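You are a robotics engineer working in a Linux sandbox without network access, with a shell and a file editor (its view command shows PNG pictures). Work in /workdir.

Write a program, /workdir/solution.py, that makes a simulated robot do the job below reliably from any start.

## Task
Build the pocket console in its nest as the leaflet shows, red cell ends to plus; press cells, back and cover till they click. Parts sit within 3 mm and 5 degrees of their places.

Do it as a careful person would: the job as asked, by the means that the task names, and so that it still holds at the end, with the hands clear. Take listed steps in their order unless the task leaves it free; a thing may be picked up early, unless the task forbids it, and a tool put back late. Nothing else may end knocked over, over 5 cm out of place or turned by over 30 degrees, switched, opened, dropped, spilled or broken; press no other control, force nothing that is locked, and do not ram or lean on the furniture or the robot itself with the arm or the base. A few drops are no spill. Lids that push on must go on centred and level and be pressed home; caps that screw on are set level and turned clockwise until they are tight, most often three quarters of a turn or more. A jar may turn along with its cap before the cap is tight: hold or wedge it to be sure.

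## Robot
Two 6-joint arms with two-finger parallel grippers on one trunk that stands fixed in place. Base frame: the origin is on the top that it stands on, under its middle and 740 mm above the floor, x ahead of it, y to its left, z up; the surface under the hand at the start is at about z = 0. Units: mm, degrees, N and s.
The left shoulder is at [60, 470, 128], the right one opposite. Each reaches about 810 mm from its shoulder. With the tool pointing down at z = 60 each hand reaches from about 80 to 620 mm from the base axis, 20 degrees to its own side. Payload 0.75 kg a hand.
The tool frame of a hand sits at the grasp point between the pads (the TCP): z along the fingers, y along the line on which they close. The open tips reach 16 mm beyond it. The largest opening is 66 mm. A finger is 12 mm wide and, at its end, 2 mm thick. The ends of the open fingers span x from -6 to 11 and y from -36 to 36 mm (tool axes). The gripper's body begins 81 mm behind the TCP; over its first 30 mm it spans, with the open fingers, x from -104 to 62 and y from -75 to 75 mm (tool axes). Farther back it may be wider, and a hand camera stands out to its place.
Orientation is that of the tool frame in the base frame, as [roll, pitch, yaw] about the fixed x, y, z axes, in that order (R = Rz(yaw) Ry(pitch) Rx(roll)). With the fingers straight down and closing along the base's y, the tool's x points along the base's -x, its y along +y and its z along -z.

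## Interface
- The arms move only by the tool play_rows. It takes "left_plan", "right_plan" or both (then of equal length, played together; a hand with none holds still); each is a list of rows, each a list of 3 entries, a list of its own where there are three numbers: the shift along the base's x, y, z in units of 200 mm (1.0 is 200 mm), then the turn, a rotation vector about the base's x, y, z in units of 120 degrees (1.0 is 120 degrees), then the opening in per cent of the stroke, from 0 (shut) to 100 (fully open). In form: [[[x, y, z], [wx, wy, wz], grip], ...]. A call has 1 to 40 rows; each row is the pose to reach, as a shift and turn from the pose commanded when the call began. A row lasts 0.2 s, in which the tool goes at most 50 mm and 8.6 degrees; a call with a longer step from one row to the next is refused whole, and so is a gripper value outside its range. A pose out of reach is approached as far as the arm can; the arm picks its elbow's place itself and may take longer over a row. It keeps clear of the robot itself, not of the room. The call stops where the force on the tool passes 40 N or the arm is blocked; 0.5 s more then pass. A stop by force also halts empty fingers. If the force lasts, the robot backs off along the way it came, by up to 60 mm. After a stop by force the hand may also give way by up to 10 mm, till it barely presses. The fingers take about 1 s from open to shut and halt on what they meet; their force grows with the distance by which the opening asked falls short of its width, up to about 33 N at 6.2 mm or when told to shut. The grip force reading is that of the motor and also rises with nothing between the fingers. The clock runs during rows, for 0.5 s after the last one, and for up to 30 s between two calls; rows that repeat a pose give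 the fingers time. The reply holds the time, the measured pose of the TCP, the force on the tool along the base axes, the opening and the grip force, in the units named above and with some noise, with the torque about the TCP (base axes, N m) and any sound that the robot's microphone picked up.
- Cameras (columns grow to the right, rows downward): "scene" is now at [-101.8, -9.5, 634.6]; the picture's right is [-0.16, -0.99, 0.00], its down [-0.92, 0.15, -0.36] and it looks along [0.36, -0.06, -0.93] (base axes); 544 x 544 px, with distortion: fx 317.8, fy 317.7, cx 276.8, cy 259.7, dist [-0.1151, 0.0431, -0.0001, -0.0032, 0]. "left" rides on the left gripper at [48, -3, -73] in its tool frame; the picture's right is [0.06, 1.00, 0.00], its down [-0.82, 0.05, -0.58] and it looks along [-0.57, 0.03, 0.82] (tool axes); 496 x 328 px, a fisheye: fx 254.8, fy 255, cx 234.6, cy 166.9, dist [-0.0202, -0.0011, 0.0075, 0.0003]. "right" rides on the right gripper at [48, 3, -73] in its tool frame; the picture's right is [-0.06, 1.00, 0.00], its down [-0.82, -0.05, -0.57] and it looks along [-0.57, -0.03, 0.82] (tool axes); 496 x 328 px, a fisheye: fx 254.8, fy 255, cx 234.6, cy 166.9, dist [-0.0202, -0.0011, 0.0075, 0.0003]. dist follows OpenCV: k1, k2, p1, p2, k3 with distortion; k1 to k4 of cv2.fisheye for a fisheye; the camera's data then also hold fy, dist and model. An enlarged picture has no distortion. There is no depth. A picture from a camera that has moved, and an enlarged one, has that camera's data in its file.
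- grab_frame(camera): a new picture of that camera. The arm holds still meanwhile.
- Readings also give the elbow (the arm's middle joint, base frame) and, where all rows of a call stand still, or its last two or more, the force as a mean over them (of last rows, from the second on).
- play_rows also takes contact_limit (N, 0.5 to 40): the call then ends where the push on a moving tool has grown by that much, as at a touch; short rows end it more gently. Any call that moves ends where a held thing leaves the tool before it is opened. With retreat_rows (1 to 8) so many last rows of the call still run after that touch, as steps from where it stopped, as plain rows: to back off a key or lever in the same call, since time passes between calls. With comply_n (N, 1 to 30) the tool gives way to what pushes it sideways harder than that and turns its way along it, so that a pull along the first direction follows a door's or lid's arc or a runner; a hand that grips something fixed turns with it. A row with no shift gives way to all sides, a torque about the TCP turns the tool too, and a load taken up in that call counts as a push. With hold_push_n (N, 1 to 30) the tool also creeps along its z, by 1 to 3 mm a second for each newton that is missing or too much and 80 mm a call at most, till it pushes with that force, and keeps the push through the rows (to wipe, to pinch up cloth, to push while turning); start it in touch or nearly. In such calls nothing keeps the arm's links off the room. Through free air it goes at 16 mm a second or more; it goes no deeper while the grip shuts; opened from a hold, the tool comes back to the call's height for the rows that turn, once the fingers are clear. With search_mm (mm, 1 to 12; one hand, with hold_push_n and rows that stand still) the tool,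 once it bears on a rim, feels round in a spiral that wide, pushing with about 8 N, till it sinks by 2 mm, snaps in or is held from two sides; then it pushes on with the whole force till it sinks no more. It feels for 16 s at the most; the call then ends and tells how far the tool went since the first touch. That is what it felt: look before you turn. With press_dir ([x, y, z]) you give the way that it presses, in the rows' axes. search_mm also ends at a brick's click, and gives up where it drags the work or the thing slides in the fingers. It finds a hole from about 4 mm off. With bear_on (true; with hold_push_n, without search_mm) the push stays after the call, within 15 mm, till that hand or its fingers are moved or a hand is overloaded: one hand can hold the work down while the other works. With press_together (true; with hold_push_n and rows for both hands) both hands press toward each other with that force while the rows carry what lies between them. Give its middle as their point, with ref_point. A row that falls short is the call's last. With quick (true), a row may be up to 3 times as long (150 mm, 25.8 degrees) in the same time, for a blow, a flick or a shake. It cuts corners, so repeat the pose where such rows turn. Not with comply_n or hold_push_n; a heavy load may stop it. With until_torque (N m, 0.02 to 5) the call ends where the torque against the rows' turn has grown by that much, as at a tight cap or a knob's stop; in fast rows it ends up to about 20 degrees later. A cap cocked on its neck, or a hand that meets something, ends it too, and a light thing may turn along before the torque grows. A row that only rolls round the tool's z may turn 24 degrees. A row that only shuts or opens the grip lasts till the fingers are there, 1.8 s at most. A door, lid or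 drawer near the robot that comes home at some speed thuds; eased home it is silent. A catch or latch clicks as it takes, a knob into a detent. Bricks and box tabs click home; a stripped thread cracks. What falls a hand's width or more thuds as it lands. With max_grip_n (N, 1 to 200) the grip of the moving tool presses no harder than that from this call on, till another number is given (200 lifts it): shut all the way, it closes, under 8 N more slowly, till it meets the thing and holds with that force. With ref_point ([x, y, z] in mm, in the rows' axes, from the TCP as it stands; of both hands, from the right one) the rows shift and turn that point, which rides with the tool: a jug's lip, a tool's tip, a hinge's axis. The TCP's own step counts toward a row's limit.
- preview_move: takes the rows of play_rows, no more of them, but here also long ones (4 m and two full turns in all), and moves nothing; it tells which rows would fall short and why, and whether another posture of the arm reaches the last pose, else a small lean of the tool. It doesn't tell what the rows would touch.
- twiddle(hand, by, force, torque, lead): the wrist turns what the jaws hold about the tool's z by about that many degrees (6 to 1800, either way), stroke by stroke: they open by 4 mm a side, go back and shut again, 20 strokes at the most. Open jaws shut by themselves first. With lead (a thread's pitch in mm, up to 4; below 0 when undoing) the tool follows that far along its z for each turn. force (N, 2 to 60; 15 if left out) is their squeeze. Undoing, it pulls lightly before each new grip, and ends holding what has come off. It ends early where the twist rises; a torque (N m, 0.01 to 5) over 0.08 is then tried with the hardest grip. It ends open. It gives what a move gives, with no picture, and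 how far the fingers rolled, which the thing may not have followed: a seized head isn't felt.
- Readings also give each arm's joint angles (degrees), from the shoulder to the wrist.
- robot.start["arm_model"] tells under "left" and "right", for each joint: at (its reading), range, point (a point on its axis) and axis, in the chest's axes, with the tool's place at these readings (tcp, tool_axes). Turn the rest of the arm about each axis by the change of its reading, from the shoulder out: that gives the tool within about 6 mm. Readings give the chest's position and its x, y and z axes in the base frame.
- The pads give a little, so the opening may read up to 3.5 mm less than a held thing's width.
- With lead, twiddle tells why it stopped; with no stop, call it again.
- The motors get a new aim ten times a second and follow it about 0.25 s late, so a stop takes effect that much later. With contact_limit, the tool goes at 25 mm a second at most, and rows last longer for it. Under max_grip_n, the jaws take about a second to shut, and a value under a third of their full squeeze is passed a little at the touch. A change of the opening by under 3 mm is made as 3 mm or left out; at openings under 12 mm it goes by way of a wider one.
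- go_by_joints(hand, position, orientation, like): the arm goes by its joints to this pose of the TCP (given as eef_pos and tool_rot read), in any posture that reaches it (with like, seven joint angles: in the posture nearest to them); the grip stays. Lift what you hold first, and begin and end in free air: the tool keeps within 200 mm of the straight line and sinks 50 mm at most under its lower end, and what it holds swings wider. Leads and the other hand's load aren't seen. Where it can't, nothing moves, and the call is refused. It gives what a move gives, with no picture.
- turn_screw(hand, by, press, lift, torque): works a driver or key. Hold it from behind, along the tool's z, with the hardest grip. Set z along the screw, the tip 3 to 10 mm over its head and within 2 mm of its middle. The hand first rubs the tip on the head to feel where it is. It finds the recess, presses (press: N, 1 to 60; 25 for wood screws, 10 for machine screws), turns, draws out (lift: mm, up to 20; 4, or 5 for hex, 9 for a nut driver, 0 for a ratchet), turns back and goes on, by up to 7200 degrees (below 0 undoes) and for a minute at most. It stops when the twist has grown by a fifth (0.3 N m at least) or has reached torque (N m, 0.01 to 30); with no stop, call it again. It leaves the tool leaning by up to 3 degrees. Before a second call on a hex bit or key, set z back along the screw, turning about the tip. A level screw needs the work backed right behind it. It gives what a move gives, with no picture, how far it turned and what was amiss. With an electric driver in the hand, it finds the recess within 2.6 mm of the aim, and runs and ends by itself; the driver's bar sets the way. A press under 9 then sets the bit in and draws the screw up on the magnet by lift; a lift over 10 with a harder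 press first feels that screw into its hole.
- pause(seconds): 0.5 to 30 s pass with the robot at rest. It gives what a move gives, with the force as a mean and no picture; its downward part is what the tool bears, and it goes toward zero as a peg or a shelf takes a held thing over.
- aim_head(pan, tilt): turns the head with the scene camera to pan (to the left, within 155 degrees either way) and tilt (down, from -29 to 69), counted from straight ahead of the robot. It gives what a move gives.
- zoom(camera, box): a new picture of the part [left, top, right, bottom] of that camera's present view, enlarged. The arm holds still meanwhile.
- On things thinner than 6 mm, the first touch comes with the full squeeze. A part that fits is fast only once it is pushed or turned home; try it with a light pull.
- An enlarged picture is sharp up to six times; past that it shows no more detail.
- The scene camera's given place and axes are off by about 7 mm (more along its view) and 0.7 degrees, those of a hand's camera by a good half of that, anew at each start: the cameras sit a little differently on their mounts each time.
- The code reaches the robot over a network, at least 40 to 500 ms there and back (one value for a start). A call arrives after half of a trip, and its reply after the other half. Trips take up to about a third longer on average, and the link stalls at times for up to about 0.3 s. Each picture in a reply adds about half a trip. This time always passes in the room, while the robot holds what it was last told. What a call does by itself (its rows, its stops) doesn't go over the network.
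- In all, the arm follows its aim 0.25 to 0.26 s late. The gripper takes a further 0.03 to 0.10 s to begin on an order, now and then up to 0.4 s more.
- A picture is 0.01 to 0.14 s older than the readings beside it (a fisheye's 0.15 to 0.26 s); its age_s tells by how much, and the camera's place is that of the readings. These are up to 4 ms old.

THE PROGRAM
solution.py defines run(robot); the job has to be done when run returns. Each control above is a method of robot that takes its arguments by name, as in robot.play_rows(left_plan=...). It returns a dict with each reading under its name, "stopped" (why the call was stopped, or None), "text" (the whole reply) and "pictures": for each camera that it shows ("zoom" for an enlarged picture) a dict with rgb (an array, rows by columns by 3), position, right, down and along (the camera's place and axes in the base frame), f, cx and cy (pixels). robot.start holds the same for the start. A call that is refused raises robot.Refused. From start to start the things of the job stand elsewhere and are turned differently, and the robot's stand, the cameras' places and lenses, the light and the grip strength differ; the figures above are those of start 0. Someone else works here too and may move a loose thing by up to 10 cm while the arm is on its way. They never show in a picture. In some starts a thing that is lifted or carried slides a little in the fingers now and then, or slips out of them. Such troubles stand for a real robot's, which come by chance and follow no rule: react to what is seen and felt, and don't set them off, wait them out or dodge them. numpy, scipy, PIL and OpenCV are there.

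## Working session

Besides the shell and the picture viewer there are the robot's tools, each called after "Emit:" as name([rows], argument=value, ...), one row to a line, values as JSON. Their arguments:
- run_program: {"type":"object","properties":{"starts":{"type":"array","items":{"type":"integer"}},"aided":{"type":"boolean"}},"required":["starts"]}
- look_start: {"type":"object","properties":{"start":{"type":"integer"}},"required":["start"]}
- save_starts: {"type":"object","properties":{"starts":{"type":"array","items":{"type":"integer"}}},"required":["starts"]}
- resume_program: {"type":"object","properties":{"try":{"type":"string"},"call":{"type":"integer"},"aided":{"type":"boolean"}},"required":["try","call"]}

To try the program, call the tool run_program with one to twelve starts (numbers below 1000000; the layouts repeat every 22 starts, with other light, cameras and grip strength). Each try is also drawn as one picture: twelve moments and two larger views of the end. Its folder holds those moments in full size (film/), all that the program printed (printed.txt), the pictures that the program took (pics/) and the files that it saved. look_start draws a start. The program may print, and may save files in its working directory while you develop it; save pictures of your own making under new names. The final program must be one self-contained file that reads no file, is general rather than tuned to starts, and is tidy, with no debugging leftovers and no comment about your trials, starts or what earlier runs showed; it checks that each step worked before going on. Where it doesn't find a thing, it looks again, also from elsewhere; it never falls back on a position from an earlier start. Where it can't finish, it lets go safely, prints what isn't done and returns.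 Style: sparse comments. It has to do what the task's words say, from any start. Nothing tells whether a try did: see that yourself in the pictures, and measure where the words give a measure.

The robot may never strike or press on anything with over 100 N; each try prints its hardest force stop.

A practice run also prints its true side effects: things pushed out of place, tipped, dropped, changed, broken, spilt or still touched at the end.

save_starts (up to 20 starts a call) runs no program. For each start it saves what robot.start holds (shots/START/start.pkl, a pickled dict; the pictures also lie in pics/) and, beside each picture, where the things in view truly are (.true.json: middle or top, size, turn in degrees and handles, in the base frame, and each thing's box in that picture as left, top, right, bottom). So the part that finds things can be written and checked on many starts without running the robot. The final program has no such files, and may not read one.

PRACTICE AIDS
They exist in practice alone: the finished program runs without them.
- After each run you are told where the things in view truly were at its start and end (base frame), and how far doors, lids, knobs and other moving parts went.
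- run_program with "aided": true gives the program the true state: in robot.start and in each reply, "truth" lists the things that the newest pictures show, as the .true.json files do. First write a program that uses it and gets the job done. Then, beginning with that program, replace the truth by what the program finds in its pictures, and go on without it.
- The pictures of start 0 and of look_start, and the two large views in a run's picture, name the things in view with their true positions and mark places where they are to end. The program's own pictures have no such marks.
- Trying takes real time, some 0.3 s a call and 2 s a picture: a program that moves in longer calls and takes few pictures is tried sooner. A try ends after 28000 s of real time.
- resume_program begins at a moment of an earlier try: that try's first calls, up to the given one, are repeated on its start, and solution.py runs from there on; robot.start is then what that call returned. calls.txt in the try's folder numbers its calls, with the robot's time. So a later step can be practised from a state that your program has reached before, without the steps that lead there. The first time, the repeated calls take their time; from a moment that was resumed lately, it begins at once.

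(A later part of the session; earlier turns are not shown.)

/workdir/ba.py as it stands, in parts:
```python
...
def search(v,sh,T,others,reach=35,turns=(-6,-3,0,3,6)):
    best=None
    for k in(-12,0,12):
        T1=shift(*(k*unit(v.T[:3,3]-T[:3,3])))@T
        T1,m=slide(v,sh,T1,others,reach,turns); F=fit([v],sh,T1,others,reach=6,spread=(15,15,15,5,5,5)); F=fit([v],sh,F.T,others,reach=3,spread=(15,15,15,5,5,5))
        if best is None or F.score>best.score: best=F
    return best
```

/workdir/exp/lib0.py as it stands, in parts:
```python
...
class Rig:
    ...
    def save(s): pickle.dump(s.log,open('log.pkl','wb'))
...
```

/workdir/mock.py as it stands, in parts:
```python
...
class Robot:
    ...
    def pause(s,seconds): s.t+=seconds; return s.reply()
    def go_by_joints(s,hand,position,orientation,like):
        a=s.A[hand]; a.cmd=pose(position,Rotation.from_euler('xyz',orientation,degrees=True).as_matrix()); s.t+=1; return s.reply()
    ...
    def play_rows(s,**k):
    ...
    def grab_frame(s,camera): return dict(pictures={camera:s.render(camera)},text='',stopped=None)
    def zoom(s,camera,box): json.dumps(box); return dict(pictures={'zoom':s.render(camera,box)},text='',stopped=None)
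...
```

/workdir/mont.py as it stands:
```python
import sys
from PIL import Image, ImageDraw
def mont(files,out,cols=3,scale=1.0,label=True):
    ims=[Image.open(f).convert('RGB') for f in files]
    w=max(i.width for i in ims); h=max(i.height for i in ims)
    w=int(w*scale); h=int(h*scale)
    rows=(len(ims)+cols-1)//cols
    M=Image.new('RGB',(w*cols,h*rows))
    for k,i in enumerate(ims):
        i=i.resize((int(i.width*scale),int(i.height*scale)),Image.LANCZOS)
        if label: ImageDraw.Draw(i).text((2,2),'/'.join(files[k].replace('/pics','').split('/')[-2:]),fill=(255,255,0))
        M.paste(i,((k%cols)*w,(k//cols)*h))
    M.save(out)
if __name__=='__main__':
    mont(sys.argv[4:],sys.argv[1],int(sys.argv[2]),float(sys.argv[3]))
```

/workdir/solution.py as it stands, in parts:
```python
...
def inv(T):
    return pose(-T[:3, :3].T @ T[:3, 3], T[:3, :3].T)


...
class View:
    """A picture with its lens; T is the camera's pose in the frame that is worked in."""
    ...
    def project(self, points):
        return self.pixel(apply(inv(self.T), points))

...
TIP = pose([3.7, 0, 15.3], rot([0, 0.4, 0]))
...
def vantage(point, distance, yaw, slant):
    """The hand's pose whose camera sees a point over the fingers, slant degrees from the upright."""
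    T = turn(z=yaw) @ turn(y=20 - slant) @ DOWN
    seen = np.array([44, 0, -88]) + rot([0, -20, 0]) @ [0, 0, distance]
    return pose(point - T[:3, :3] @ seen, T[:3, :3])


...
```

```bash
cd /workdir && cat src/*.py > solution.py; cat src/d_shape.py | sed -n 1,400p
```

```text
# ---------------------------------------------------------------- solid models

class Solid:
    """A convex body between two outlines with equally many corners, less any holes."""

    def __init__(self, low, high, colour=None, holes=(), traced=True):
        self.low, self.high = np.array(low, float), np.array(high, float)
        self.colour, self.holes, self.traced = colour, list(holes), traced
        corners = np.vstack([self.low, self.high])
        self.middle = corners.mean(0)
        self.radius = np.linalg.norm(corners - self.middle, axis=1).max()
        low2, high2 = np.roll(self.low, -1, 0), np.roll(self.high, -1, 0)
        caps = [np.cross(ring, np.roll(ring, -1, 0)).sum(0) for ring in (self.low, self.high)]
        normals = unit(np.vstack([np.cross(high2 - self.low, self.high - low2), caps]))
        on = np.vstack([(self.low + high2) / 2, self.low.mean(0), self.high.mean(0)])
        self.normals = normals * np.where(np.sum(normals * (on - self.middle), 1) < 0, -1, 1)[:, None]
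        self.offsets = (corners @ self.normals.T).max(0)
        n = len(self.low)
        side = self.normals[:n]
        self.edges = np.concatenate([
            np.stack([self.high, high2, side, np.tile(self.normals[-1], (n, 1))], 1),
            np.stack([self.low, low2, side, np.tile(self.normals[-2], (n, 1))], 1),
            np.stack([self.low, self.high, side, np.roll(side, 1, 0)], 1)])
        if np.linalg.norm(self.high.mean(0) - self.low.mean(0)) < 0.15:
            self.edges = self.edges[:n]

    def moved(self, T):
        return Solid(apply(T, self.low), apply(T, self.high), self.colour,
                     [h.moved(T) for h in self.holes], self.traced)

    def span(self, origin, rays):
        slope = rays @ self.normals.T
        t = (self.offsets - self.normals @ origin) / np.where(np.abs(slope) < 1e-9, 1e-9, slope)
        ins, outs = np.where(slope < -1e-9, t, -1e9), np.where(slope >= -1e-9, t, 1e9)
        return ins.max(1), outs.min(1), ins.argmax(1), outs.argmin(1)

    def hit(self, origin, rays):
        t, end, face, _ = self.span(origin, rays)
        normal = self.normals[face]
        spans = [(h, *h.span(origin, rays)) for h in self.holes]
        for hole, a, b, _, out in spans * min(len(spans), 2):
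            through = (a <= t + 1e-2) & (b > t) & (b > a)
            t = np.where(through, b, t)
            normal[through] = -hole.normals[out[through]]
        return np.where((t < end - 2e-2) & (t > 0), t, np.inf), normal

    def depth(self, points):
        """How far points lie inside (negative: at least that far outside)."""
        d = (self.offsets - points @ self.normals.T).min(-1)
        for hole in self.holes:
            d = np.minimum(d, -hole.depth(points))
        return d


def prism(outline, z0, z1, colour=None, top=None, **more):
    outline = np.asarray(outline, float)
    top = outline if top is None else np.asarray(top, float)
    return Solid(np.c_[outline, np.full(len(outline), z0)], np.c_[top, np.full(len(top), z1)], colour, **more)


def rectangle(x0, x1, y0, y1):
    return [(x0, y0), (x1, y0), (x1, y1), (x0, y1)]


def block(x0, x1, y0, y1, z0, z1, colour=None, **more):
    return prism(rectangle(x0, x1, y0, y1), z0, z1, colour, **more)


def slab(x, y, dx, dy, z0, z1, colour=None, **more):
    return block(x - dx / 2, x + dx / 2, y - dy / 2, y + dy / 2, z0, z1, colour, **more)


def circle(x, y, r, n=32):
    a = (np.arange(n) + 0.5) * 2 * np.pi / n
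    return np.c_[np.cos(a), np.sin(a)] * r * (1 + 3.3 / n ** 2) + (x, y)


def disc(x, y, r, z0, z1, colour=None, r1=None, **more):
    n = 32 if r > 4 else 20
    return prism(circle(x, y, r, n), z0, z1, colour, circle(x, y, r1 or r, n), **more)


class Shape:
    def __init__(self, solids):
        self.solids = solids
        self.middles = np.array([s.middle for s in solids])
        self.radii = np.array([s.radius for s in solids])
        traced = [(p, p is not s) for s in solids if s.traced for p in [s] + s.holes if p.traced]
        self.edges = np.concatenate([p.edges for p, _ in traced]) if traced else np.zeros((0, 4, 3))
        self.hollow = np.concatenate([np.full(len(p.edges), h) for p, h in traced] + [np.zeros(0, bool)])
        self.corners = np.vstack([np.vstack([s.low, s.high]) for s in solids])
        self.middle = (self.corners.min(0) + self.corners.max(0)) / 2
        self.size = np.linalg.norm(self.corners - self.middle, axis=1).max()

    def clearance(self, points, within):
        """The least distance of the points from the shape, negative inside, and within at the most."""
        points = points[np.linalg.norm(points - self.middle, axis=1) < self.size + within]
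        near = cdist(self.middles, points) < self.radii[:, None] + within
        return min([within] + [-self.solids[k].depth(points[near[k]]).max() for k in np.flatnonzero(near.any(1))])


def cast(bodies, origin, rays):
    """Distance, shaded colour and body number of what each ray meets; bodies are (shape, pose)."""
    distance, colour, owner = np.full(len(rays), np.inf), np.full((len(rays), 3), np.nan), np.full(len(rays), -1)
    for number, (shape, T) in enumerate(bodies):
        o, d = apply(inv(T), origin), rays @ T[:3, :3]
        to = shape.middle - o
        passing = np.flatnonzero(to @ to - (d @ to) ** 2 < shape.size ** 2)
        to = shape.middles - o
        near = np.sum(to ** 2, 1) - (d[passing] @ to.T) ** 2 < shape.radii ** 2
        for k in np.flatnonzero(near.any(0)):
            solid, which = shape.solids[k], passing[near[:, k]]
            t, normal = solid.hit(o, d[which])
            first = t < distance[which]
            which = which[first]
            distance[which], owner[which] = t[first], number
            light = 0.62 + 0.38 * (normal[first] @ T[2, :3])
            colour[which] = np.nan if solid.colour is None else np.outer(light, solid.colour)
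    return distance, colour, owner


# ---------------------------------------------------------------- fitting models to edges

class Trace:
    """Points on a model's edges that a view should show, with the colour step expected across each."""

    def __init__(self, view, shape, T, others=(), count=500):
        self.view = view
        eye = view.T[:3, 3]
        a, b, n1, n2 = shape.edges.transpose(1, 0, 2)
        toward = apply(inv(T), eye) - (a + b) / 2
        f1, f2 = np.sum(n1 * toward, 1) > 0, np.sum(n2 * toward, 1) > 0
        sharp = np.sum(n1 * n2, 1) < 0.85
        usable = np.where(sharp, f1 | f2 | shape.hollow, (f1 != f2) & ~shape.hollow)
        reach = np.linalg.norm(np.cross(b - a, unit(toward)), axis=1) / np.linalg.norm(toward, axis=1)
        ends = np.cumsum(reach * view.f[0] * usable)
        at = np.arange(1.0, ends[-1], max(2.5, ends[-1] / 12000))
        edge = np.searchsorted(ends, at)
        part = (ends[edge] - at) / (ends - np.r_[0, ends[:-1]])[edge]
        points = a[edge] + (b - a)[edge] * part[:, None]
        local = apply(inv(view.T) @ T, points)
        keep = np.flatnonzero(view.inside(view.pixel(local), 4) & (local[:, 2] > 15))
        self.spacing = max(2.5, ends[-1] / 12000) * max(1.0, len(keep) / 2 / count)
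        if len(keep) > 2 * count:
            keep = keep[np.linspace(0, len(keep) - 1, 2 * count).astype(int)]
        self.edge, self.part, self.points = edge[keep], part[keep], points[keep]
        self.tangents = unit(b - a)[self.edge]
        self.step = self.hue = np.zeros((len(keep), 3))
        self.weight = self.loose = np.ones(len(keep))
        if not len(keep):
            return
        px, normal = self.place(T)
        world = apply(T, self.points)
        rays = np.vstack([unit(world - eye), view.rays(px + 1.2 * normal), view.rays(px - 1.2 * normal)])
        distance, colour, owner = cast([(shape, T), *others], eye, rays)
        distance, colour, owner = distance.reshape(3, -1), colour.reshape(3, -1, 3), owner.reshape(3, -1)
        own = np.linalg.norm(world - eye, axis=1)
        step = colour[1] - colour[2]
        size = np.linalg.norm(step, axis=1)
        drop = np.abs(np.minimum(distance[1], 1e4) - np.minimum(distance[2], 1e4)) > 1.5 + 6 * own / view.f[0]
        touches = (np.abs(distance[1:] - own) < 0.6 + 5 * own / view.f[0]) & (owner[1:] == 0)
        covered = ((distance[1:] < own - 1.0) & (owner[1:] > 0)).any(0)
        plain = size < 12
        self.step = np.nan_to_num(unit(step)) * ~plain[:, None]
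        shade = colour[1:].mean(2, keepdims=True)
        hue = np.subtract(*colour[1:] / shade)
        tinted = np.linalg.norm(hue, axis=1) > 0.08
        mean = unit(np.add(*colour[1:] / shade))
        self.hue = np.nan_to_num(unit(hue - mean * np.sum(hue * mean, 1, keepdims=True))) * tinted[:, None]
        shaded = ~tinted & (np.abs(np.log(shade[0] / shade[1])[:, 0]) < 0.55)
        self.loose = np.where(self.step.any(1), 0.4 * shaded, 0.7)
        self.weight = np.where(plain, 0.4, np.where(shaded, 0.55, np.clip(np.nan_to_num(size, nan=70) / 70, 0.6, 1.0)))
        self.select((distance[0] > own - 0.35) & touches.any(0) & ~covered & (~plain | drop))

    def select(self, keep):
        for name in ("edge", "part", "points", "tangents", "step", "hue", "loose", "weight"):
            setattr(self, name, getattr(self, name)[keep])

    def place(self, T):
        M = inv(self.view.T) @ T
        px = self.view.pixel(apply(M, self.points))
        along = unit(self.view.pixel(apply(M, self.points + 0.1 * self.tangents)) - px)
        return px, np.c_[-along[:, 1], along[:, 0]]

    def response(self, px, normal, offsets, blur=0.0):
        """The strength of the expected edge at offsets (points, n, 2) from each point."""
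        at = (px[:, None] + offsets).astype(np.float32)
        gx, gy = (cv2.remap(g, at, None, cv2.INTER_LINEAR) for g in self.view.gradients(blur))
        g = gx * normal[:, None, :1] + gy * normal[:, None, 1:]
        size = np.linalg.norm(g, axis=2)
        aligned = size / (np.sqrt(np.sum(gx ** 2 + gy ** 2, 2)) + 0.3)
        signed = np.maximum(np.einsum("pnc,pc->pn", g, self.step), 0) ** 2 / (size + 1e-6)
        tinted = 1.5 * np.einsum("pnc,pc->pn", g, self.hue)
        return np.max([signed, tinted, self.loose[:, None] * size], 0) * aligned ** 2

    def evidence(self, T, offsets, blur, fineness):
        """How much the picture speaks for the model when that is moved by each of the offsets."""
        r = self.response(*self.place(T), offsets[None], blur)
        return self.weight @ (r / (r + 5.0) - 0.3) * self.spacing / fineness

    def match(self, T, reach):
        """Finds the edge across each point, within reach pixels."""
        px, normal = self.place(T)
        s = np.arange(-np.ceil(reach) - 1, np.ceil(reach) + 1.5)
        r = self.response(px, normal, s[None, :, None] * normal[:, None])
        peak = (r[:, 1:-1] >= r[:, :-2]) & (r[:, 1:-1] > r[:, 2:])
        k = 1 + np.argmax(peak * np.sqrt(r[:, 1:-1]) * np.exp(-0.7 * (s[1:-1] / reach) ** 2), 1)
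        i = np.arange(len(k))
        before, here, after = r[i, k - 1], r[i, k], r[i, k + 1]
        off = s[k] + np.clip(0.5 * (after - before) / np.maximum(2 * here - before - after, 1e-6), -0.5, 0.5)
        self.normal, self.found = normal, px + off[:, None] * normal
        self.strength = np.clip((here - 0.8) / 2.0, 0, 1) * peak[i, k - 1]
        return off

    def misses(self, T):
        return np.sum((self.view.project(apply(T, self.points)) - self.found) * self.normal, 1)

    def slopes(self, T):
        px = self.view.project(apply(T, self.points) + 0.01 * np.eye(4, 3)[:, None])
        return np.sum((px[:3] - px[3]) * self.normal, 2).T / 0.01


def trace_in(view, shape, T, others, count):
    """A trace that is drawn more densely if little of the model shows."""
    trace = Trace(view, shape, T, others, count)
    return trace if len(trace.points) > count / 3 else Trace(view, shape, T, others, 4 * count)


def scale(view, point):
    """Pixels per millimetre at a point."""
    return view.f[0] / np.linalg.norm(point - view.T[:3, 3])


class Fit:
    """A pose with the share of the model's edges that agree, and the covariance about its centre."""

    def __init__(self, T, score=0.0, count=0, doubt=None, centre=None, evidence=-np.inf):
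        self.T, self.score, self.count = T, score, count
        self.doubt, self.centre, self.evidence = doubt, centre, evidence


def fit(views, shape, T, others=(), reach=2.0, spread=(5, 5, 5, 5, 5, 5), prior=None, axes=np.eye(3),
        centre=None, slack=0.03, count=400, rounds=12):
    """Moves a model onto the edges in the views.

    spread is how far (mm and degrees, along axes) it may be from prior, slack how far each view may be off.
    others are the bodies round it, or a function that gives them for a view.
    """
    prior = T if prior is None else prior
    middle = shape.middle if centre is None else np.asarray(centre, float)
    around = others if callable(others) else lambda view: others
    to_middle, frame = shift(*middle), block_diag(axes, axes)
    stiffness = [frame @ np.diag(1.0 / np.square(spread)) @ frame.T]
    for view in views:
        sight = apply(T, middle) - view.T[:3, 3]
        stiffness.append(np.linalg.inv(slack ** 2 * np.eye(3) + np.outer(sight, sight) * (0.06 / shape.size) ** 2))
    stiffness, offsets = block_diag(*stiffness), np.zeros((len(views), 3))
    traces, traced_at = {}, None
    for number in range(rounds):
        moved = np.inf if traced_at is None else np.abs(gap(traced_at, T) * np.repeat([1, shape.size / 57], 3)).max()
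        if moved > 0.8 or (number == 6 and moved > 0.2):
            traces = {k: trace_in(v, shape, shift(*offsets[k]) @ T, around(v), count) for k, v in enumerate(views)}
            traces, traced_at = {k: t for k, t in traces.items() if len(t.points) > 5}, T
        if not traces:
            return Fit(T)
        rows = []
        for k, trace in traces.items():
            seen = shift(*offsets[k]) @ T
            span = max(reach * scale(trace.view, apply(T, trace.points.mean(0))), 2.5)
            trace.match(seen, span)
            J = np.zeros((len(trace.points), len(stiffness)))
            J[:, 6 + 3 * k:9 + 3 * k] = J[:, :3] = trace.slopes(seen)
            J[:, 3:6] = np.radians(np.cross((trace.points - middle) @ T[:3, :3].T, J[:, :3]))
            weight = trace.weight * trace.strength * min(1.0, 150 / len(J)) / max(1.0, span / 5) ** 2
            rows.append((J, trace.misses(seen), weight, np.full(len(J), span)))
        J, miss, weight, span = (np.concatenate(column) for column in zip(*rows))
        off, d = np.r_[gap(prior @ to_middle, T @ to_middle), offsets.ravel()], np.zeros(len(stiffness))
        for soft in (1.0, 0.5, 0.3, 0.3):
            w = weight / (1 + ((miss + J @ d) / (soft * span)) ** 2) ** 2
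            H = stiffness + J.T @ (J * w[:, None])
            d = -np.linalg.solve(H, stiffness @ off + J.T @ (w * miss))
        T, offsets = nudge(T @ to_middle, d[:6]) @ inv(to_middle), offsets + d[6:].reshape(-1, 3)
        if span.max() <= 2.5 and np.abs(d).max() < 0.03:
            break
        reach *= 0.6
    agree = total = evidence = 0.0
    for k, trace in traces.items():
        fineness = scale(trace.view, apply(T, middle))
        near = max(1.2, 0.18 * fineness)
        close = np.abs(trace.match(shift(*offsets[k]) @ T, near + 1.3)) < near
        agree += trace.weight @ (trace.strength * close)
        total += trace.weight.sum()
        evidence += trace.weight @ (trace.strength * close - 0.45) * trace.spacing / fineness
    return Fit(T, agree / total, total, np.linalg.inv(H)[:6, :6], apply(T, middle), evidence)


def slide(view, shape, T, others=(), reach=15.0, turns=(0,), count=200, steps=14):
    """Tries a model at shifts across the view, and turned about the upright; gives the best pose and its evidence."""
    trace, best = Trace(view, shape, T, others, count), (T, -np.inf)
    if len(trace.points) < 6:
        return T, 0.0
    middle = apply(T, trace.points.mean(0))
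    fineness = scale(view, middle)
    grid = np.linspace(-1, 1, 2 * int(np.clip(reach * fineness / 2, 2, steps)) + 1) * reach * fineness
    offsets = np.array(list(product(grid, grid)))
    for angle in turns:
        turned = shift(*middle) @ turn(z=angle) @ shift(*-middle) @ T
        evidence = trace.evidence(turned, offsets, round(grid[1] - grid[0]) * 0.45, fineness)
        k = np.argmax(evidence)
        if evidence[k] > best[1]:
            at = view.project(middle)
            eye, swing = view.T[:3, 3], between(*view.rays([at, at + offsets[k]]))
            best = shift(*(eye + swing @ (middle - eye) - middle)) @ turned, evidence[k]
    return best
```

```bash
cd /workdir && cat > exp/peek4.py <<'EOF'


def run(robot):
    y0 = -30
    def show(tag, r, cam='left'):
        t = robot.grab_frame(camera=cam).get('truth') or []
        print(tag, r['left_eef_pos'], r['left_ft_force'], r.get('heard'), r['stopped'] and r['stopped'][:30], [(e['centre'], e['yaw'], e['tilt'], e['foot_top_z']) for e in t if e['name'] in ('console back',)], [e['centre'] for e in t if e['name'] in ('console face',)])
    for dy in (-45, 0):
        r = robot.go_by_joints(hand='left', position=[170, y0 + dy, 110], orientation=[180, 0, 180])
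        r = robot.play_rows(left_plan=[[[0, 0, -0.15], [0, 0, 0], 35]] * 3)
        for f in (4, 12, 20, 30):
            r = robot.play_rows(left_plan=[[[0, 0, 0], [0, 0, 0], 35]] * 14, hold_push_n=f, bear_on=True); show(f, r)
        for k in range(3):
            r = robot.play_rows(left_plan=[[[0, 0, 0.04], [0, 0, 0], 35]] * 3); show('up', r)
        r = robot.play_rows(left_plan=[[[0, 0, 0.2], [0, 0, 0], 35]] * 2); show('off', r)
EOF
cp exp/peek4.py solution.py; ls runs/037_start176/pics/*.png | sed 's/.*\///' | sort -n | head -14 | tr '\n' ' '
```

```text
1754_right.png 1756_right.png 1758_right.png 1761_right.png 1763_right.png 1766_left.png 1768_left.png 1770_left.png 1772_left.png 1774_left.png 1778_left.png 1780_left.png 1782_left.png 1784_left.png 
```

Emit:
resume_program(try="033_start176", call=1680, aided=true)

```text
start 176: the program ran to its end; ended at 2251 s after 36 calls; force stops 0; side effects: none; picture: runs/038_start176/film.png
truly, at the start (base frame, mm): screen module middle [192.0, -219.0, 14.0], turned -90.0 degrees; small speaker middle [95.0, -337.0, 8.0], turned 138.0 degrees; cross keycap middle [139.0, -371.0, 8.0], turned -45.0 degrees; round orange keycap middle [59.0, -238.0, 10.0], turned 62.0 degrees; round teal keycap middle [86.0, -182.0, 10.0], turned -112.0 degrees; shoulder keycap middle [90.0, -231.0, 15.0], turned -90.0 degrees; shoulder keycap middle [90.0, -295.0, 15.0], turned -90.0 degrees; round contact pad middle [194.0, -325.0, 13.0], turned -90.0 degrees; oval contact pad middle [138.0, -323.0, 13.0], turned -90.0 degrees; console main board middle [145.0, 195.0, 20.0], turned -94.0 degrees; small cell middle [84.0, 153.0, 14.0], turned -94.0 degrees; small cell middle [52.0, 155.0, 14.0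], turned -94.0 degrees; console back middle [219.0, 190.0, 12.0], turned -94.0 degrees; battery cover middle [75.0, 246.0, 15.0], turned -94.0 degrees; yellow cloth middle [289.0, 487.0, 16.0], its own corners [[265.0, 555.0, 1.0], [214.0, 472.0, 1.0], [344.0, 367.0, 1.0], [384.0, 545.0, 1.0]], 34% lying open; orange t-shirt middle [299.0, -530.0, 30.0], its own corners (two of the hem, then the upper outer ends) [[221.0, -509.0, 2.0], [288.0, -559.0, 5.0], [286.0, -615.0, 1.0], [243.0, -441.0, 1.0]], the middle of its top edge [396.0, -555.0, 9.0], 18% lying open
truly, at the end (base frame, mm): console back middle [171.0, -31.0, 42.0], turned -90.0 degrees; battery cover middle [171.0, -31.0, 51.0], turned -90.0 degrees; console face middle [170.0, -30.0, 29.0], turned -90.0 degrees; assembly nest middle [170.0, -30.0, 13.0], turned -90.0 degrees; key tray middle [140.0, -265.0, 15.0], turned -90.0 degrees; board tray middle [143.0, 195.0, 15.0], turned -94.0 degrees; pocket console leaflet middle [428.0, 59.0, 133.0], turned -94.0 degrees; orange t-shirt middle [299.0, -530.0, 30.0], its own corners (two of the hem, then the upper outer ends) [[221.0, -509.0, 2.0], [288.0, -559.0, 5.0], [286.0, -615.0, 1.0], [243.0, -441.0, 1.0]], the middle of its top edge [396.0, -555.0, 9.0], 18% lying open
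4 [170.4, -72.1, 65.6] [0.9, -0.8, 8.7] None None [([170.0, -30.0, 42.0], -90.0, 0, [33.0, 50.0])] [[170.0, -30.0, 29.0]]
12 [170.4, -72.2, 65.6] [2.2, -11.6, 17.2] None None [([170.0, -30.0, 42.0], -90.0, 0, [33.0, 50.0])] [[170.0, -30.0, 29.0]]
20 [170.7, -73.0, 66.2] [2.0, -8.6, 26.3] None None [([170.0, -31.0, 42.0], -90.0, 0, [33.0, 50.0])] [[170.0, -30.0, 29.0]]
30 [170.7, -73.2, 66.4] [0.6, -3.8, 36.2] None None [([170.0, -31.0, 42.0], -90.0, 0, [33.0, 50.0])] [[170.0, -30.0, 29.0]]
up [170.7, -73.0, 66.4] [-4.3, 21.9, 20.6] None None [([170.0, -31.0, 42.0], -90.0, 0, [33.0, 50.0])] [[170.0, -30.0, 29.0]]
up [170.8, -72.6, 66.3] [-4.5, 22.7, 13.3] None None [([170.0, -31.0, 42.0], -90.0, 0, [33.0, 50.0])] [[170.0, -30.0, 29.0]]
up [170.9, -72.6, 66.2] [-3.5, 21.9, 5.6] None None [([170.0, -31.0, 42.0], -90.0, 0, [33.0, 50.0])] [[170.0, -30.0, 29.0]]
off [170.0, -69.3, 86.9] [-5.9, 24.1, -6.5] None None [([170.0, -30.0, 42.0], -90.0, 0, [33.0, 50.0])] [[170.0, -30.0, 29.0]]
4 [168.4, -29.6, 70.2] [2.3, -14.3, 10.6] None None [([170.0, -31.0, 42.0], -90.0, 0, [33.0, 50.0])] [[170.0, -30.0, 29.0]]
12 [168.3, -30.1, 70.1] [0.2, -6.2, 15.1] None None [([170.0, -31.0, 42.0], -90.0, 0, [33.0, 50.0])] [[170.0, -30.0, 29.0]]
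20 [168.5, -30.4, 70.6] [0.0, -2.9, 25.2] None None [([170.0, -31.0, 42.0], -90.0, 0, [33.0, 50.0])] [[170.0, -30.0, 29.0]]
30 [168.5, -30.8, 70.7] [-0.8, 0.4, 36.4] None None [([170.0, -31.0, 42.0], -90.0, 0, [33.0, 50.0])] [[170.0, -30.0, 29.0]]
up [168.5, -30.5, 70.7] [-4.7, 14.8, 21.6] None None [([170.0, -31.0, 42.0], -90.0, 0, [33.0, 50.0])] [[170.0, -30.0, 29.0]]
up [168.6, -30.0, 70.6] [-3.8, 19.2, 10.2] None None [([170.0, -31.0, 42.0], -90.0, 0, [33.0, 50.0])] [[170.0, -30.0, 29.0]]
up [168.7, -30.0, 70.5] [-4.2, 18.1, 3.5] None None [([171.0, -31.0, 42.0], -90.0, 0, [33.0, 50.0])] [[170.0, -30.0, 29.0]]
off [168.4, -29.0, 94.4] [-2.5, 11.0, -6.4] None None [([171.0, -31.0, 42.0], -90.0, 0, [33.0, 50.0])] [[170.0, -30.0, 29.0]]
```

```bash
cd /workdir && cat src/*.py > solution.py
```

```text
(no output)
```

```bash
cd /workdir && cat > exp/peek5.py <<'EOF'


def run(robot):
    y0 = -30
    for hand, s in (('right', -1), ('left', 1)):
        for yaw, slant, pt in ((-90 * s, 82, (170, y0 + 72 * s, 33)), (-50 * s, 78, (145, y0 + 66 * s, 33)), (-125 * s, 70, (195, y0 + 66 * s, 33))):
            T = vantage(np.array(pt, float), 170, yaw, slant) @ inv(TIP)
            try:
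                r = robot.go_by_joints(hand=hand, position=(T[:3, 3] + [0, 0, 15]).tolist(), orientation=Rotation.from_matrix(T[:3, :3]).as_euler('xyz', True).tolist())
            except robot.Refused as e:
                print('refused'); continue
            robot.pause(seconds=0.6)
            v = View(robot.grab_frame(camera=hand)['pictures'][hand]); u = v.project(np.array(pt, float))
            u = np.clip(u, 62, v.size - 62)
            robot.zoom(camera=hand, box=[float(e) for e in (u[0] - 60, u[1] - 60, u[0] + 60, u[1] + 60)])
        try: robot.go_by_joints(hand=hand, position=[220, s * 300, 180], orientation=[180, 0, 180])
        except robot.Refused as e: print('refused park')
EOF
cat src/*.py exp/peek5.py > solution.py
```

```text
(no output)
```

Emit:
resume_program(try="033_start176", call=1680)

```text
start 176: the program ran to its end; ended at 2234 s after 26 calls; force stops 2, the hardest at 55 N; side effects: none; picture: runs/039_start176/film.png
truly, at the start (base frame, mm): screen module middle [192.0, -219.0, 14.0], turned -90.0 degrees; small speaker middle [95.0, -337.0, 8.0], turned 138.0 degrees; cross keycap middle [139.0, -371.0, 8.0], turned -45.0 degrees; round orange keycap middle [59.0, -238.0, 10.0], turned 62.0 degrees; round teal keycap middle [86.0, -182.0, 10.0], turned -112.0 degrees; shoulder keycap middle [90.0, -231.0, 15.0], turned -90.0 degrees; shoulder keycap middle [90.0, -295.0, 15.0], turned -90.0 degrees; round contact pad middle [194.0, -325.0, 13.0], turned -90.0 degrees; oval contact pad middle [138.0, -323.0, 13.0], turned -90.0 degrees; console main board middle [145.0, 195.0, 20.0], turned -94.0 degrees; small cell middle [84.0, 153.0, 14.0], turned -94.0 degrees; small cell middle [52.0, 155.0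, 14.0], turned -94.0 degrees; console back middle [219.0, 190.0, 12.0], turned -94.0 degrees; battery cover middle [75.0, 246.0, 15.0], turned -94.0 degrees; yellow cloth middle [289.0, 487.0, 16.0], its own corners [[265.0, 555.0, 1.0], [214.0, 472.0, 1.0], [344.0, 367.0, 1.0], [384.0, 545.0, 1.0]], 34% lying open; orange t-shirt middle [299.0, -530.0, 30.0], its own corners (two of the hem, then the upper outer ends) [[221.0, -509.0, 2.0], [288.0, -559.0, 5.0], [286.0, -615.0, 1.0], [243.0, -441.0, 1.0]], the middle of its top edge [396.0, -555.0, 9.0], 18% lying open
truly, at the end (base frame, mm): small speaker middle [159.0, 29.0, 26.0], turned 81.0 degrees; round orange keycap middle [175.0, 40.0, 23.0], turned 111.0 degrees; shoulder keycap middle [202.0, 37.0, 27.0], turned -85.0 degrees; oval contact pad middle [180.0, 33.0, 29.0], turned -57.0 degrees; console back middle [180.0, -17.0, 42.0], turned -85.0 degrees; battery cover middle [180.0, -17.0, 51.0], turned -85.0 degrees; key tray middle [140.0, -265.0, 15.0], turned -90.0 degrees; board tray middle [143.0, 195.0, 15.0], turned -94.0 degrees; yellow cloth middle [289.0, 487.0, 16.0], its own corners [[265.0, 555.0, 1.0], [214.0, 472.0, 1.0], [344.0, 367.0, 1.0], [384.0, 545.0, 1.0]], 34% lying open; orange t-shirt middle [299.0, -530.0, 30.0], its own corners (two of the hem, then the upper outer ends) [[221.0, -509.0, 2.0], [288.0, -559.0, 5.0], [286.0, -615.0, 1.0], [243.0, -441.0, 1.0]], the middle of its top edge [396.0, -555.0, 9.0], 18% lying open; console face middle [179.0, -17.0, 29.0], turned -85.0 degrees; pocket console leaflet middle [428.0, 59.0, 133.0], turned -94.0 degrees; assembly nest middle [180.0, -17.0, 13.0], turned -85.0 degrees; teal handheld middle [220.0, 660.0, 9.0], turned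 0.0 degrees
```

```bash
cd /workdir && cat src/*.py > solution.py; python - <<'EOF'
import glob,re
from PIL import Image
fs=sorted(glob.glob('runs/039_start176/pics/*_zoom.png'),key=lambda f:int(re.search(r'(\d+)_zoom',f)[1]))
M=Image.new('RGB',(1488,992))
for k,f in enumerate(fs[-6:]): M.paste(Image.open(f).convert('RGB').rotate(180).resize((496,496)).point(lambda v:int(255*(v/255)**0.75)),(k%3*496,k//3*496))
M.save('v/side176.png'); print(fs)
EOF
```

```text
['runs/039_start176/pics/1757_zoom.png', 'runs/039_start176/pics/1761_zoom.png', 'runs/039_start176/pics/1765_zoom.png', 'runs/039_start176/pics/1770_zoom.png', 'runs/039_start176/pics/1774_zoom.png', 'runs/039_start176/pics/1778_zoom.png']
```

View /workdir/v/side176.png

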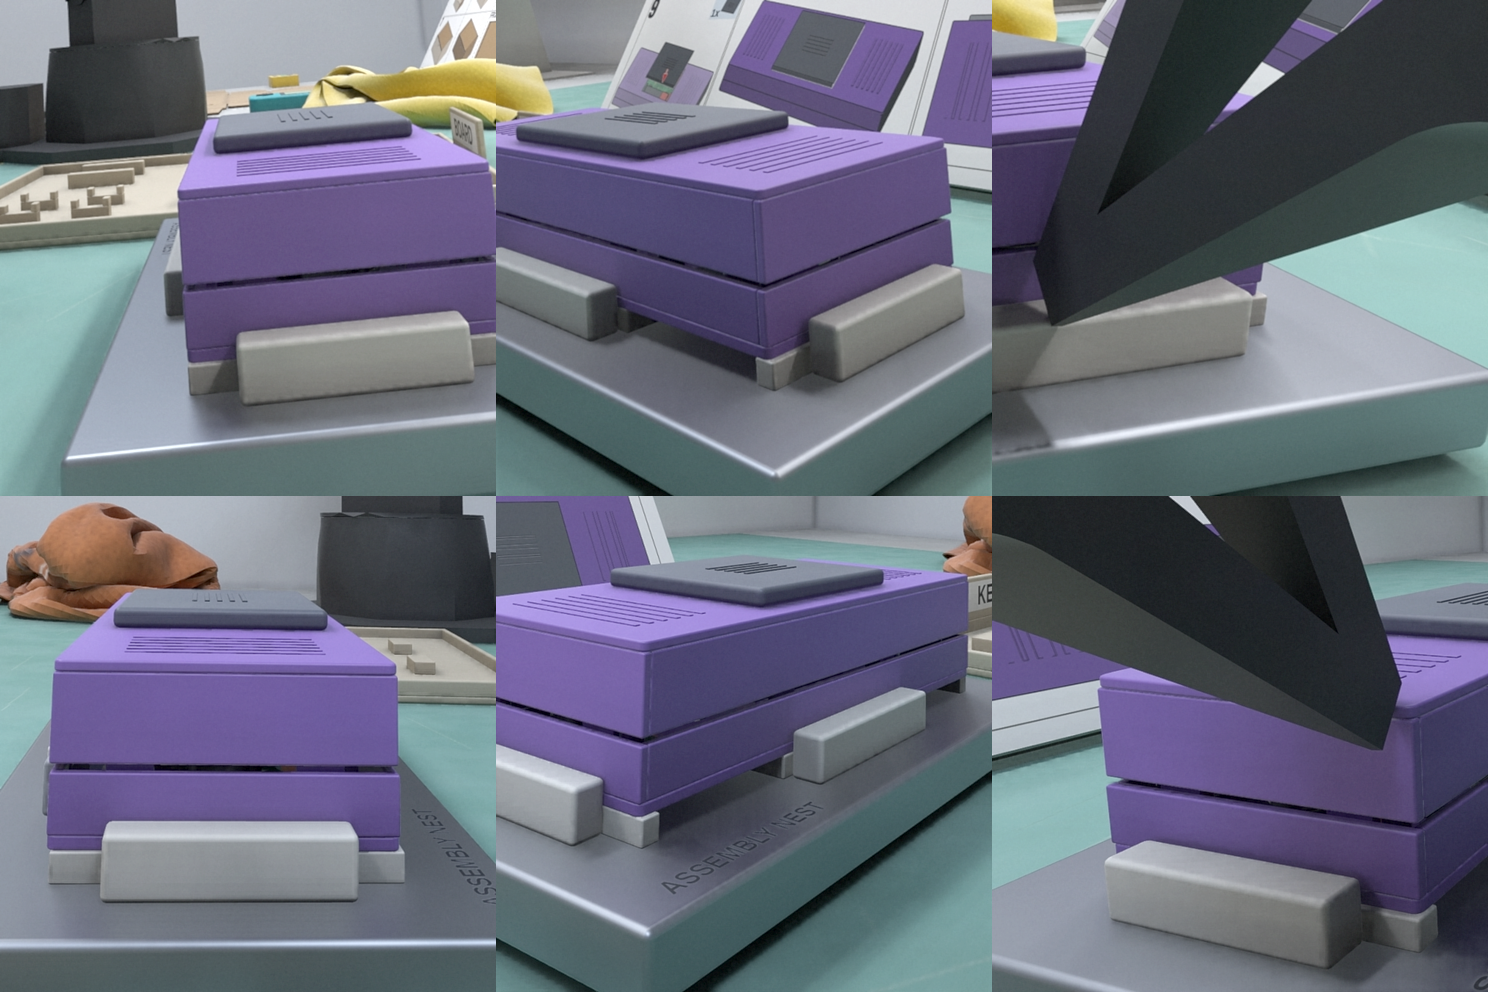

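```bash
cd /workdir
grep -h "TEXT heard" runs/0[23]*/say.txt | sort | uniq -c; grep -l "pop" runs/0*/say.txt; python - <<'EOF'
import glob,re
from PIL import Image, ImageDraw
fs=sorted(glob.glob('runs/033_start184/pics/*.png'),key=lambda f:int(re.search(r'(\d+)_[a-z]+\.png',f)[1]))
print(' '.join(f.split('/')[-1][:-4].replace('_zoom','z').replace('_left','l').replace('_right','r') for f in fs if 1380<int(re.search(r'(\d+)_[a-z]+\.png',f)[1])<1835))
EOF
```

```text
    247      TEXT heard: snap
      4      TEXT heard: thud
      1      TEXT heard: thud, thud
1381z 1385l 1386z 1390l 1391z 1394z 1395z 1396z 1397z 1398z 1399z 1403l 1407l 1408z 1412l 1413z 1417l 1418z 1424l 1425z 1440z 1441z 1442z 1447l 1448z 1452l 1453z 1457l 1458z 1466l 1467z 1488z 1489z 1490z 1495l 1496z 1500l 1501z 1507l 1508z 1512z 1513z 1514z 1515z 1516z 1517z 1522l 1523z 1527l 1528z 1533l 1534z 1540l 1544l 1545z 1549l 1550z 1555l 1556z 1560l 1565l 1566z 1570l 1571z 1575l 1576z 1580l 1584l 1585z 1589l 1590z 1594l 1595z 1599l 1604l 1609l 1610z 1614l 1615z 1620l 1621z 1627l 1631l 1632z 1636l 1637z 1642l 1643z 1647l 1652l 1656l 1661l 1668r 1673r 1678r 1682r 1689l 1690z 1695l 1696z 1700l 1701z 1708r 1714z 1715z 1716z 1717z 1718z 1719z 1720z 1721z 1722z 1726l 1727z 1731l 1732z 1736l 1737z 1742l 1746l 1747z 1751l 1752z 1756l 1757z 1761l 1766l 1767z 1771l 1772z 1776l 1777z 1782l 1786l 1791l 1796l 1800l 1801z 1805l 1806z 1810l 1811z 1819l 1820z 1826z 1827z 1828z 1832l 1833z
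```

View /workdir/runs/033_start184/film.png

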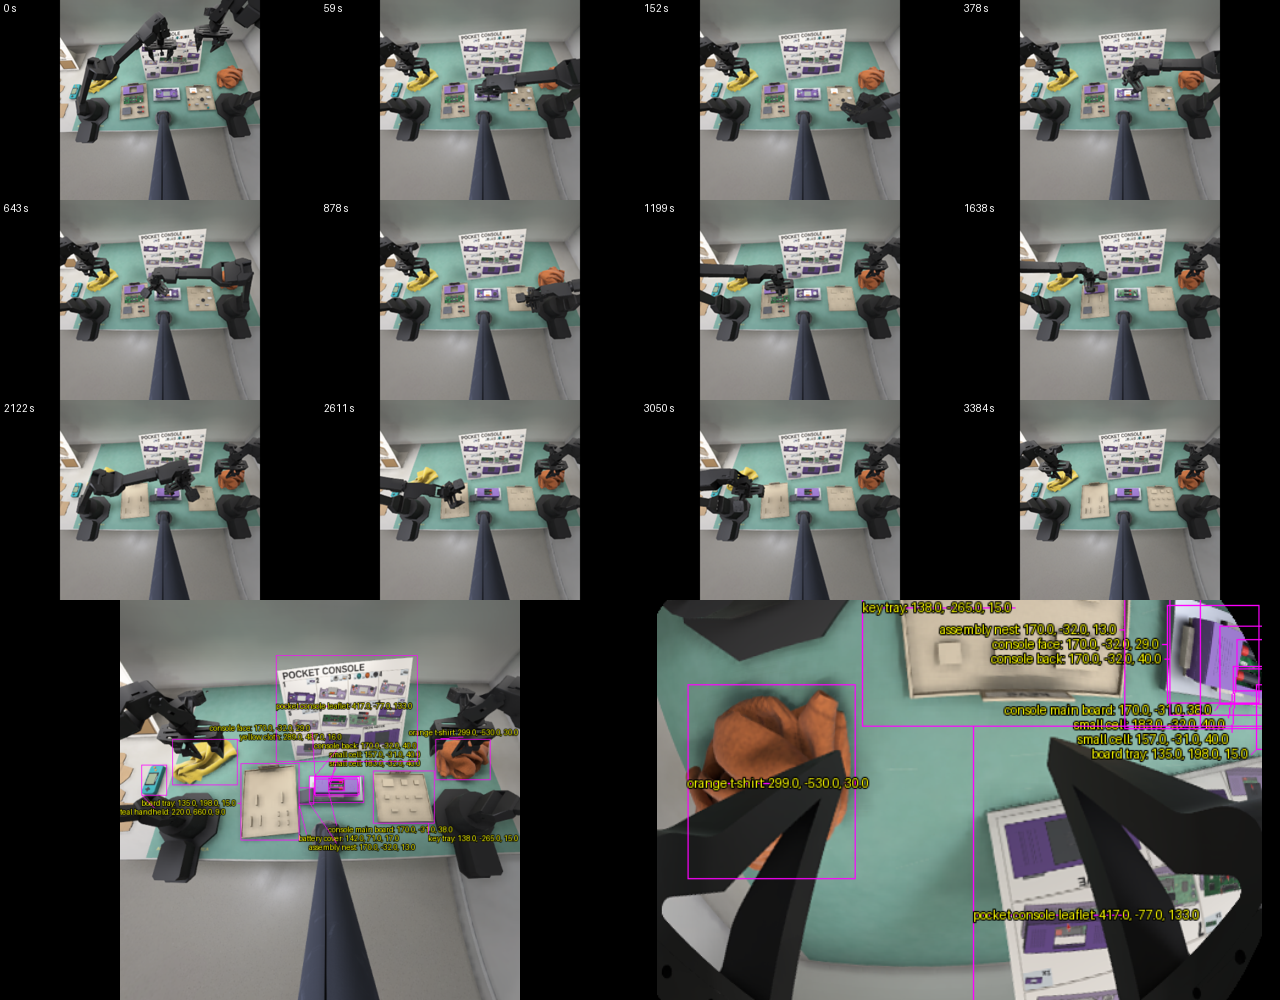

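```bash
cd /workdir && P=runs/033_start184/pics; python mont.py v/c184.png 6 0.5 $(for n in 1386 1391 1396 1408 1413 1418 1425 1440 1448 1453 1458 1467 1488 1496 1501 1508 1513 1523 1528 1534 1810 1811 1820 1826; do ls $P/${n}_*.png; done)
```

```text
(no output)
```

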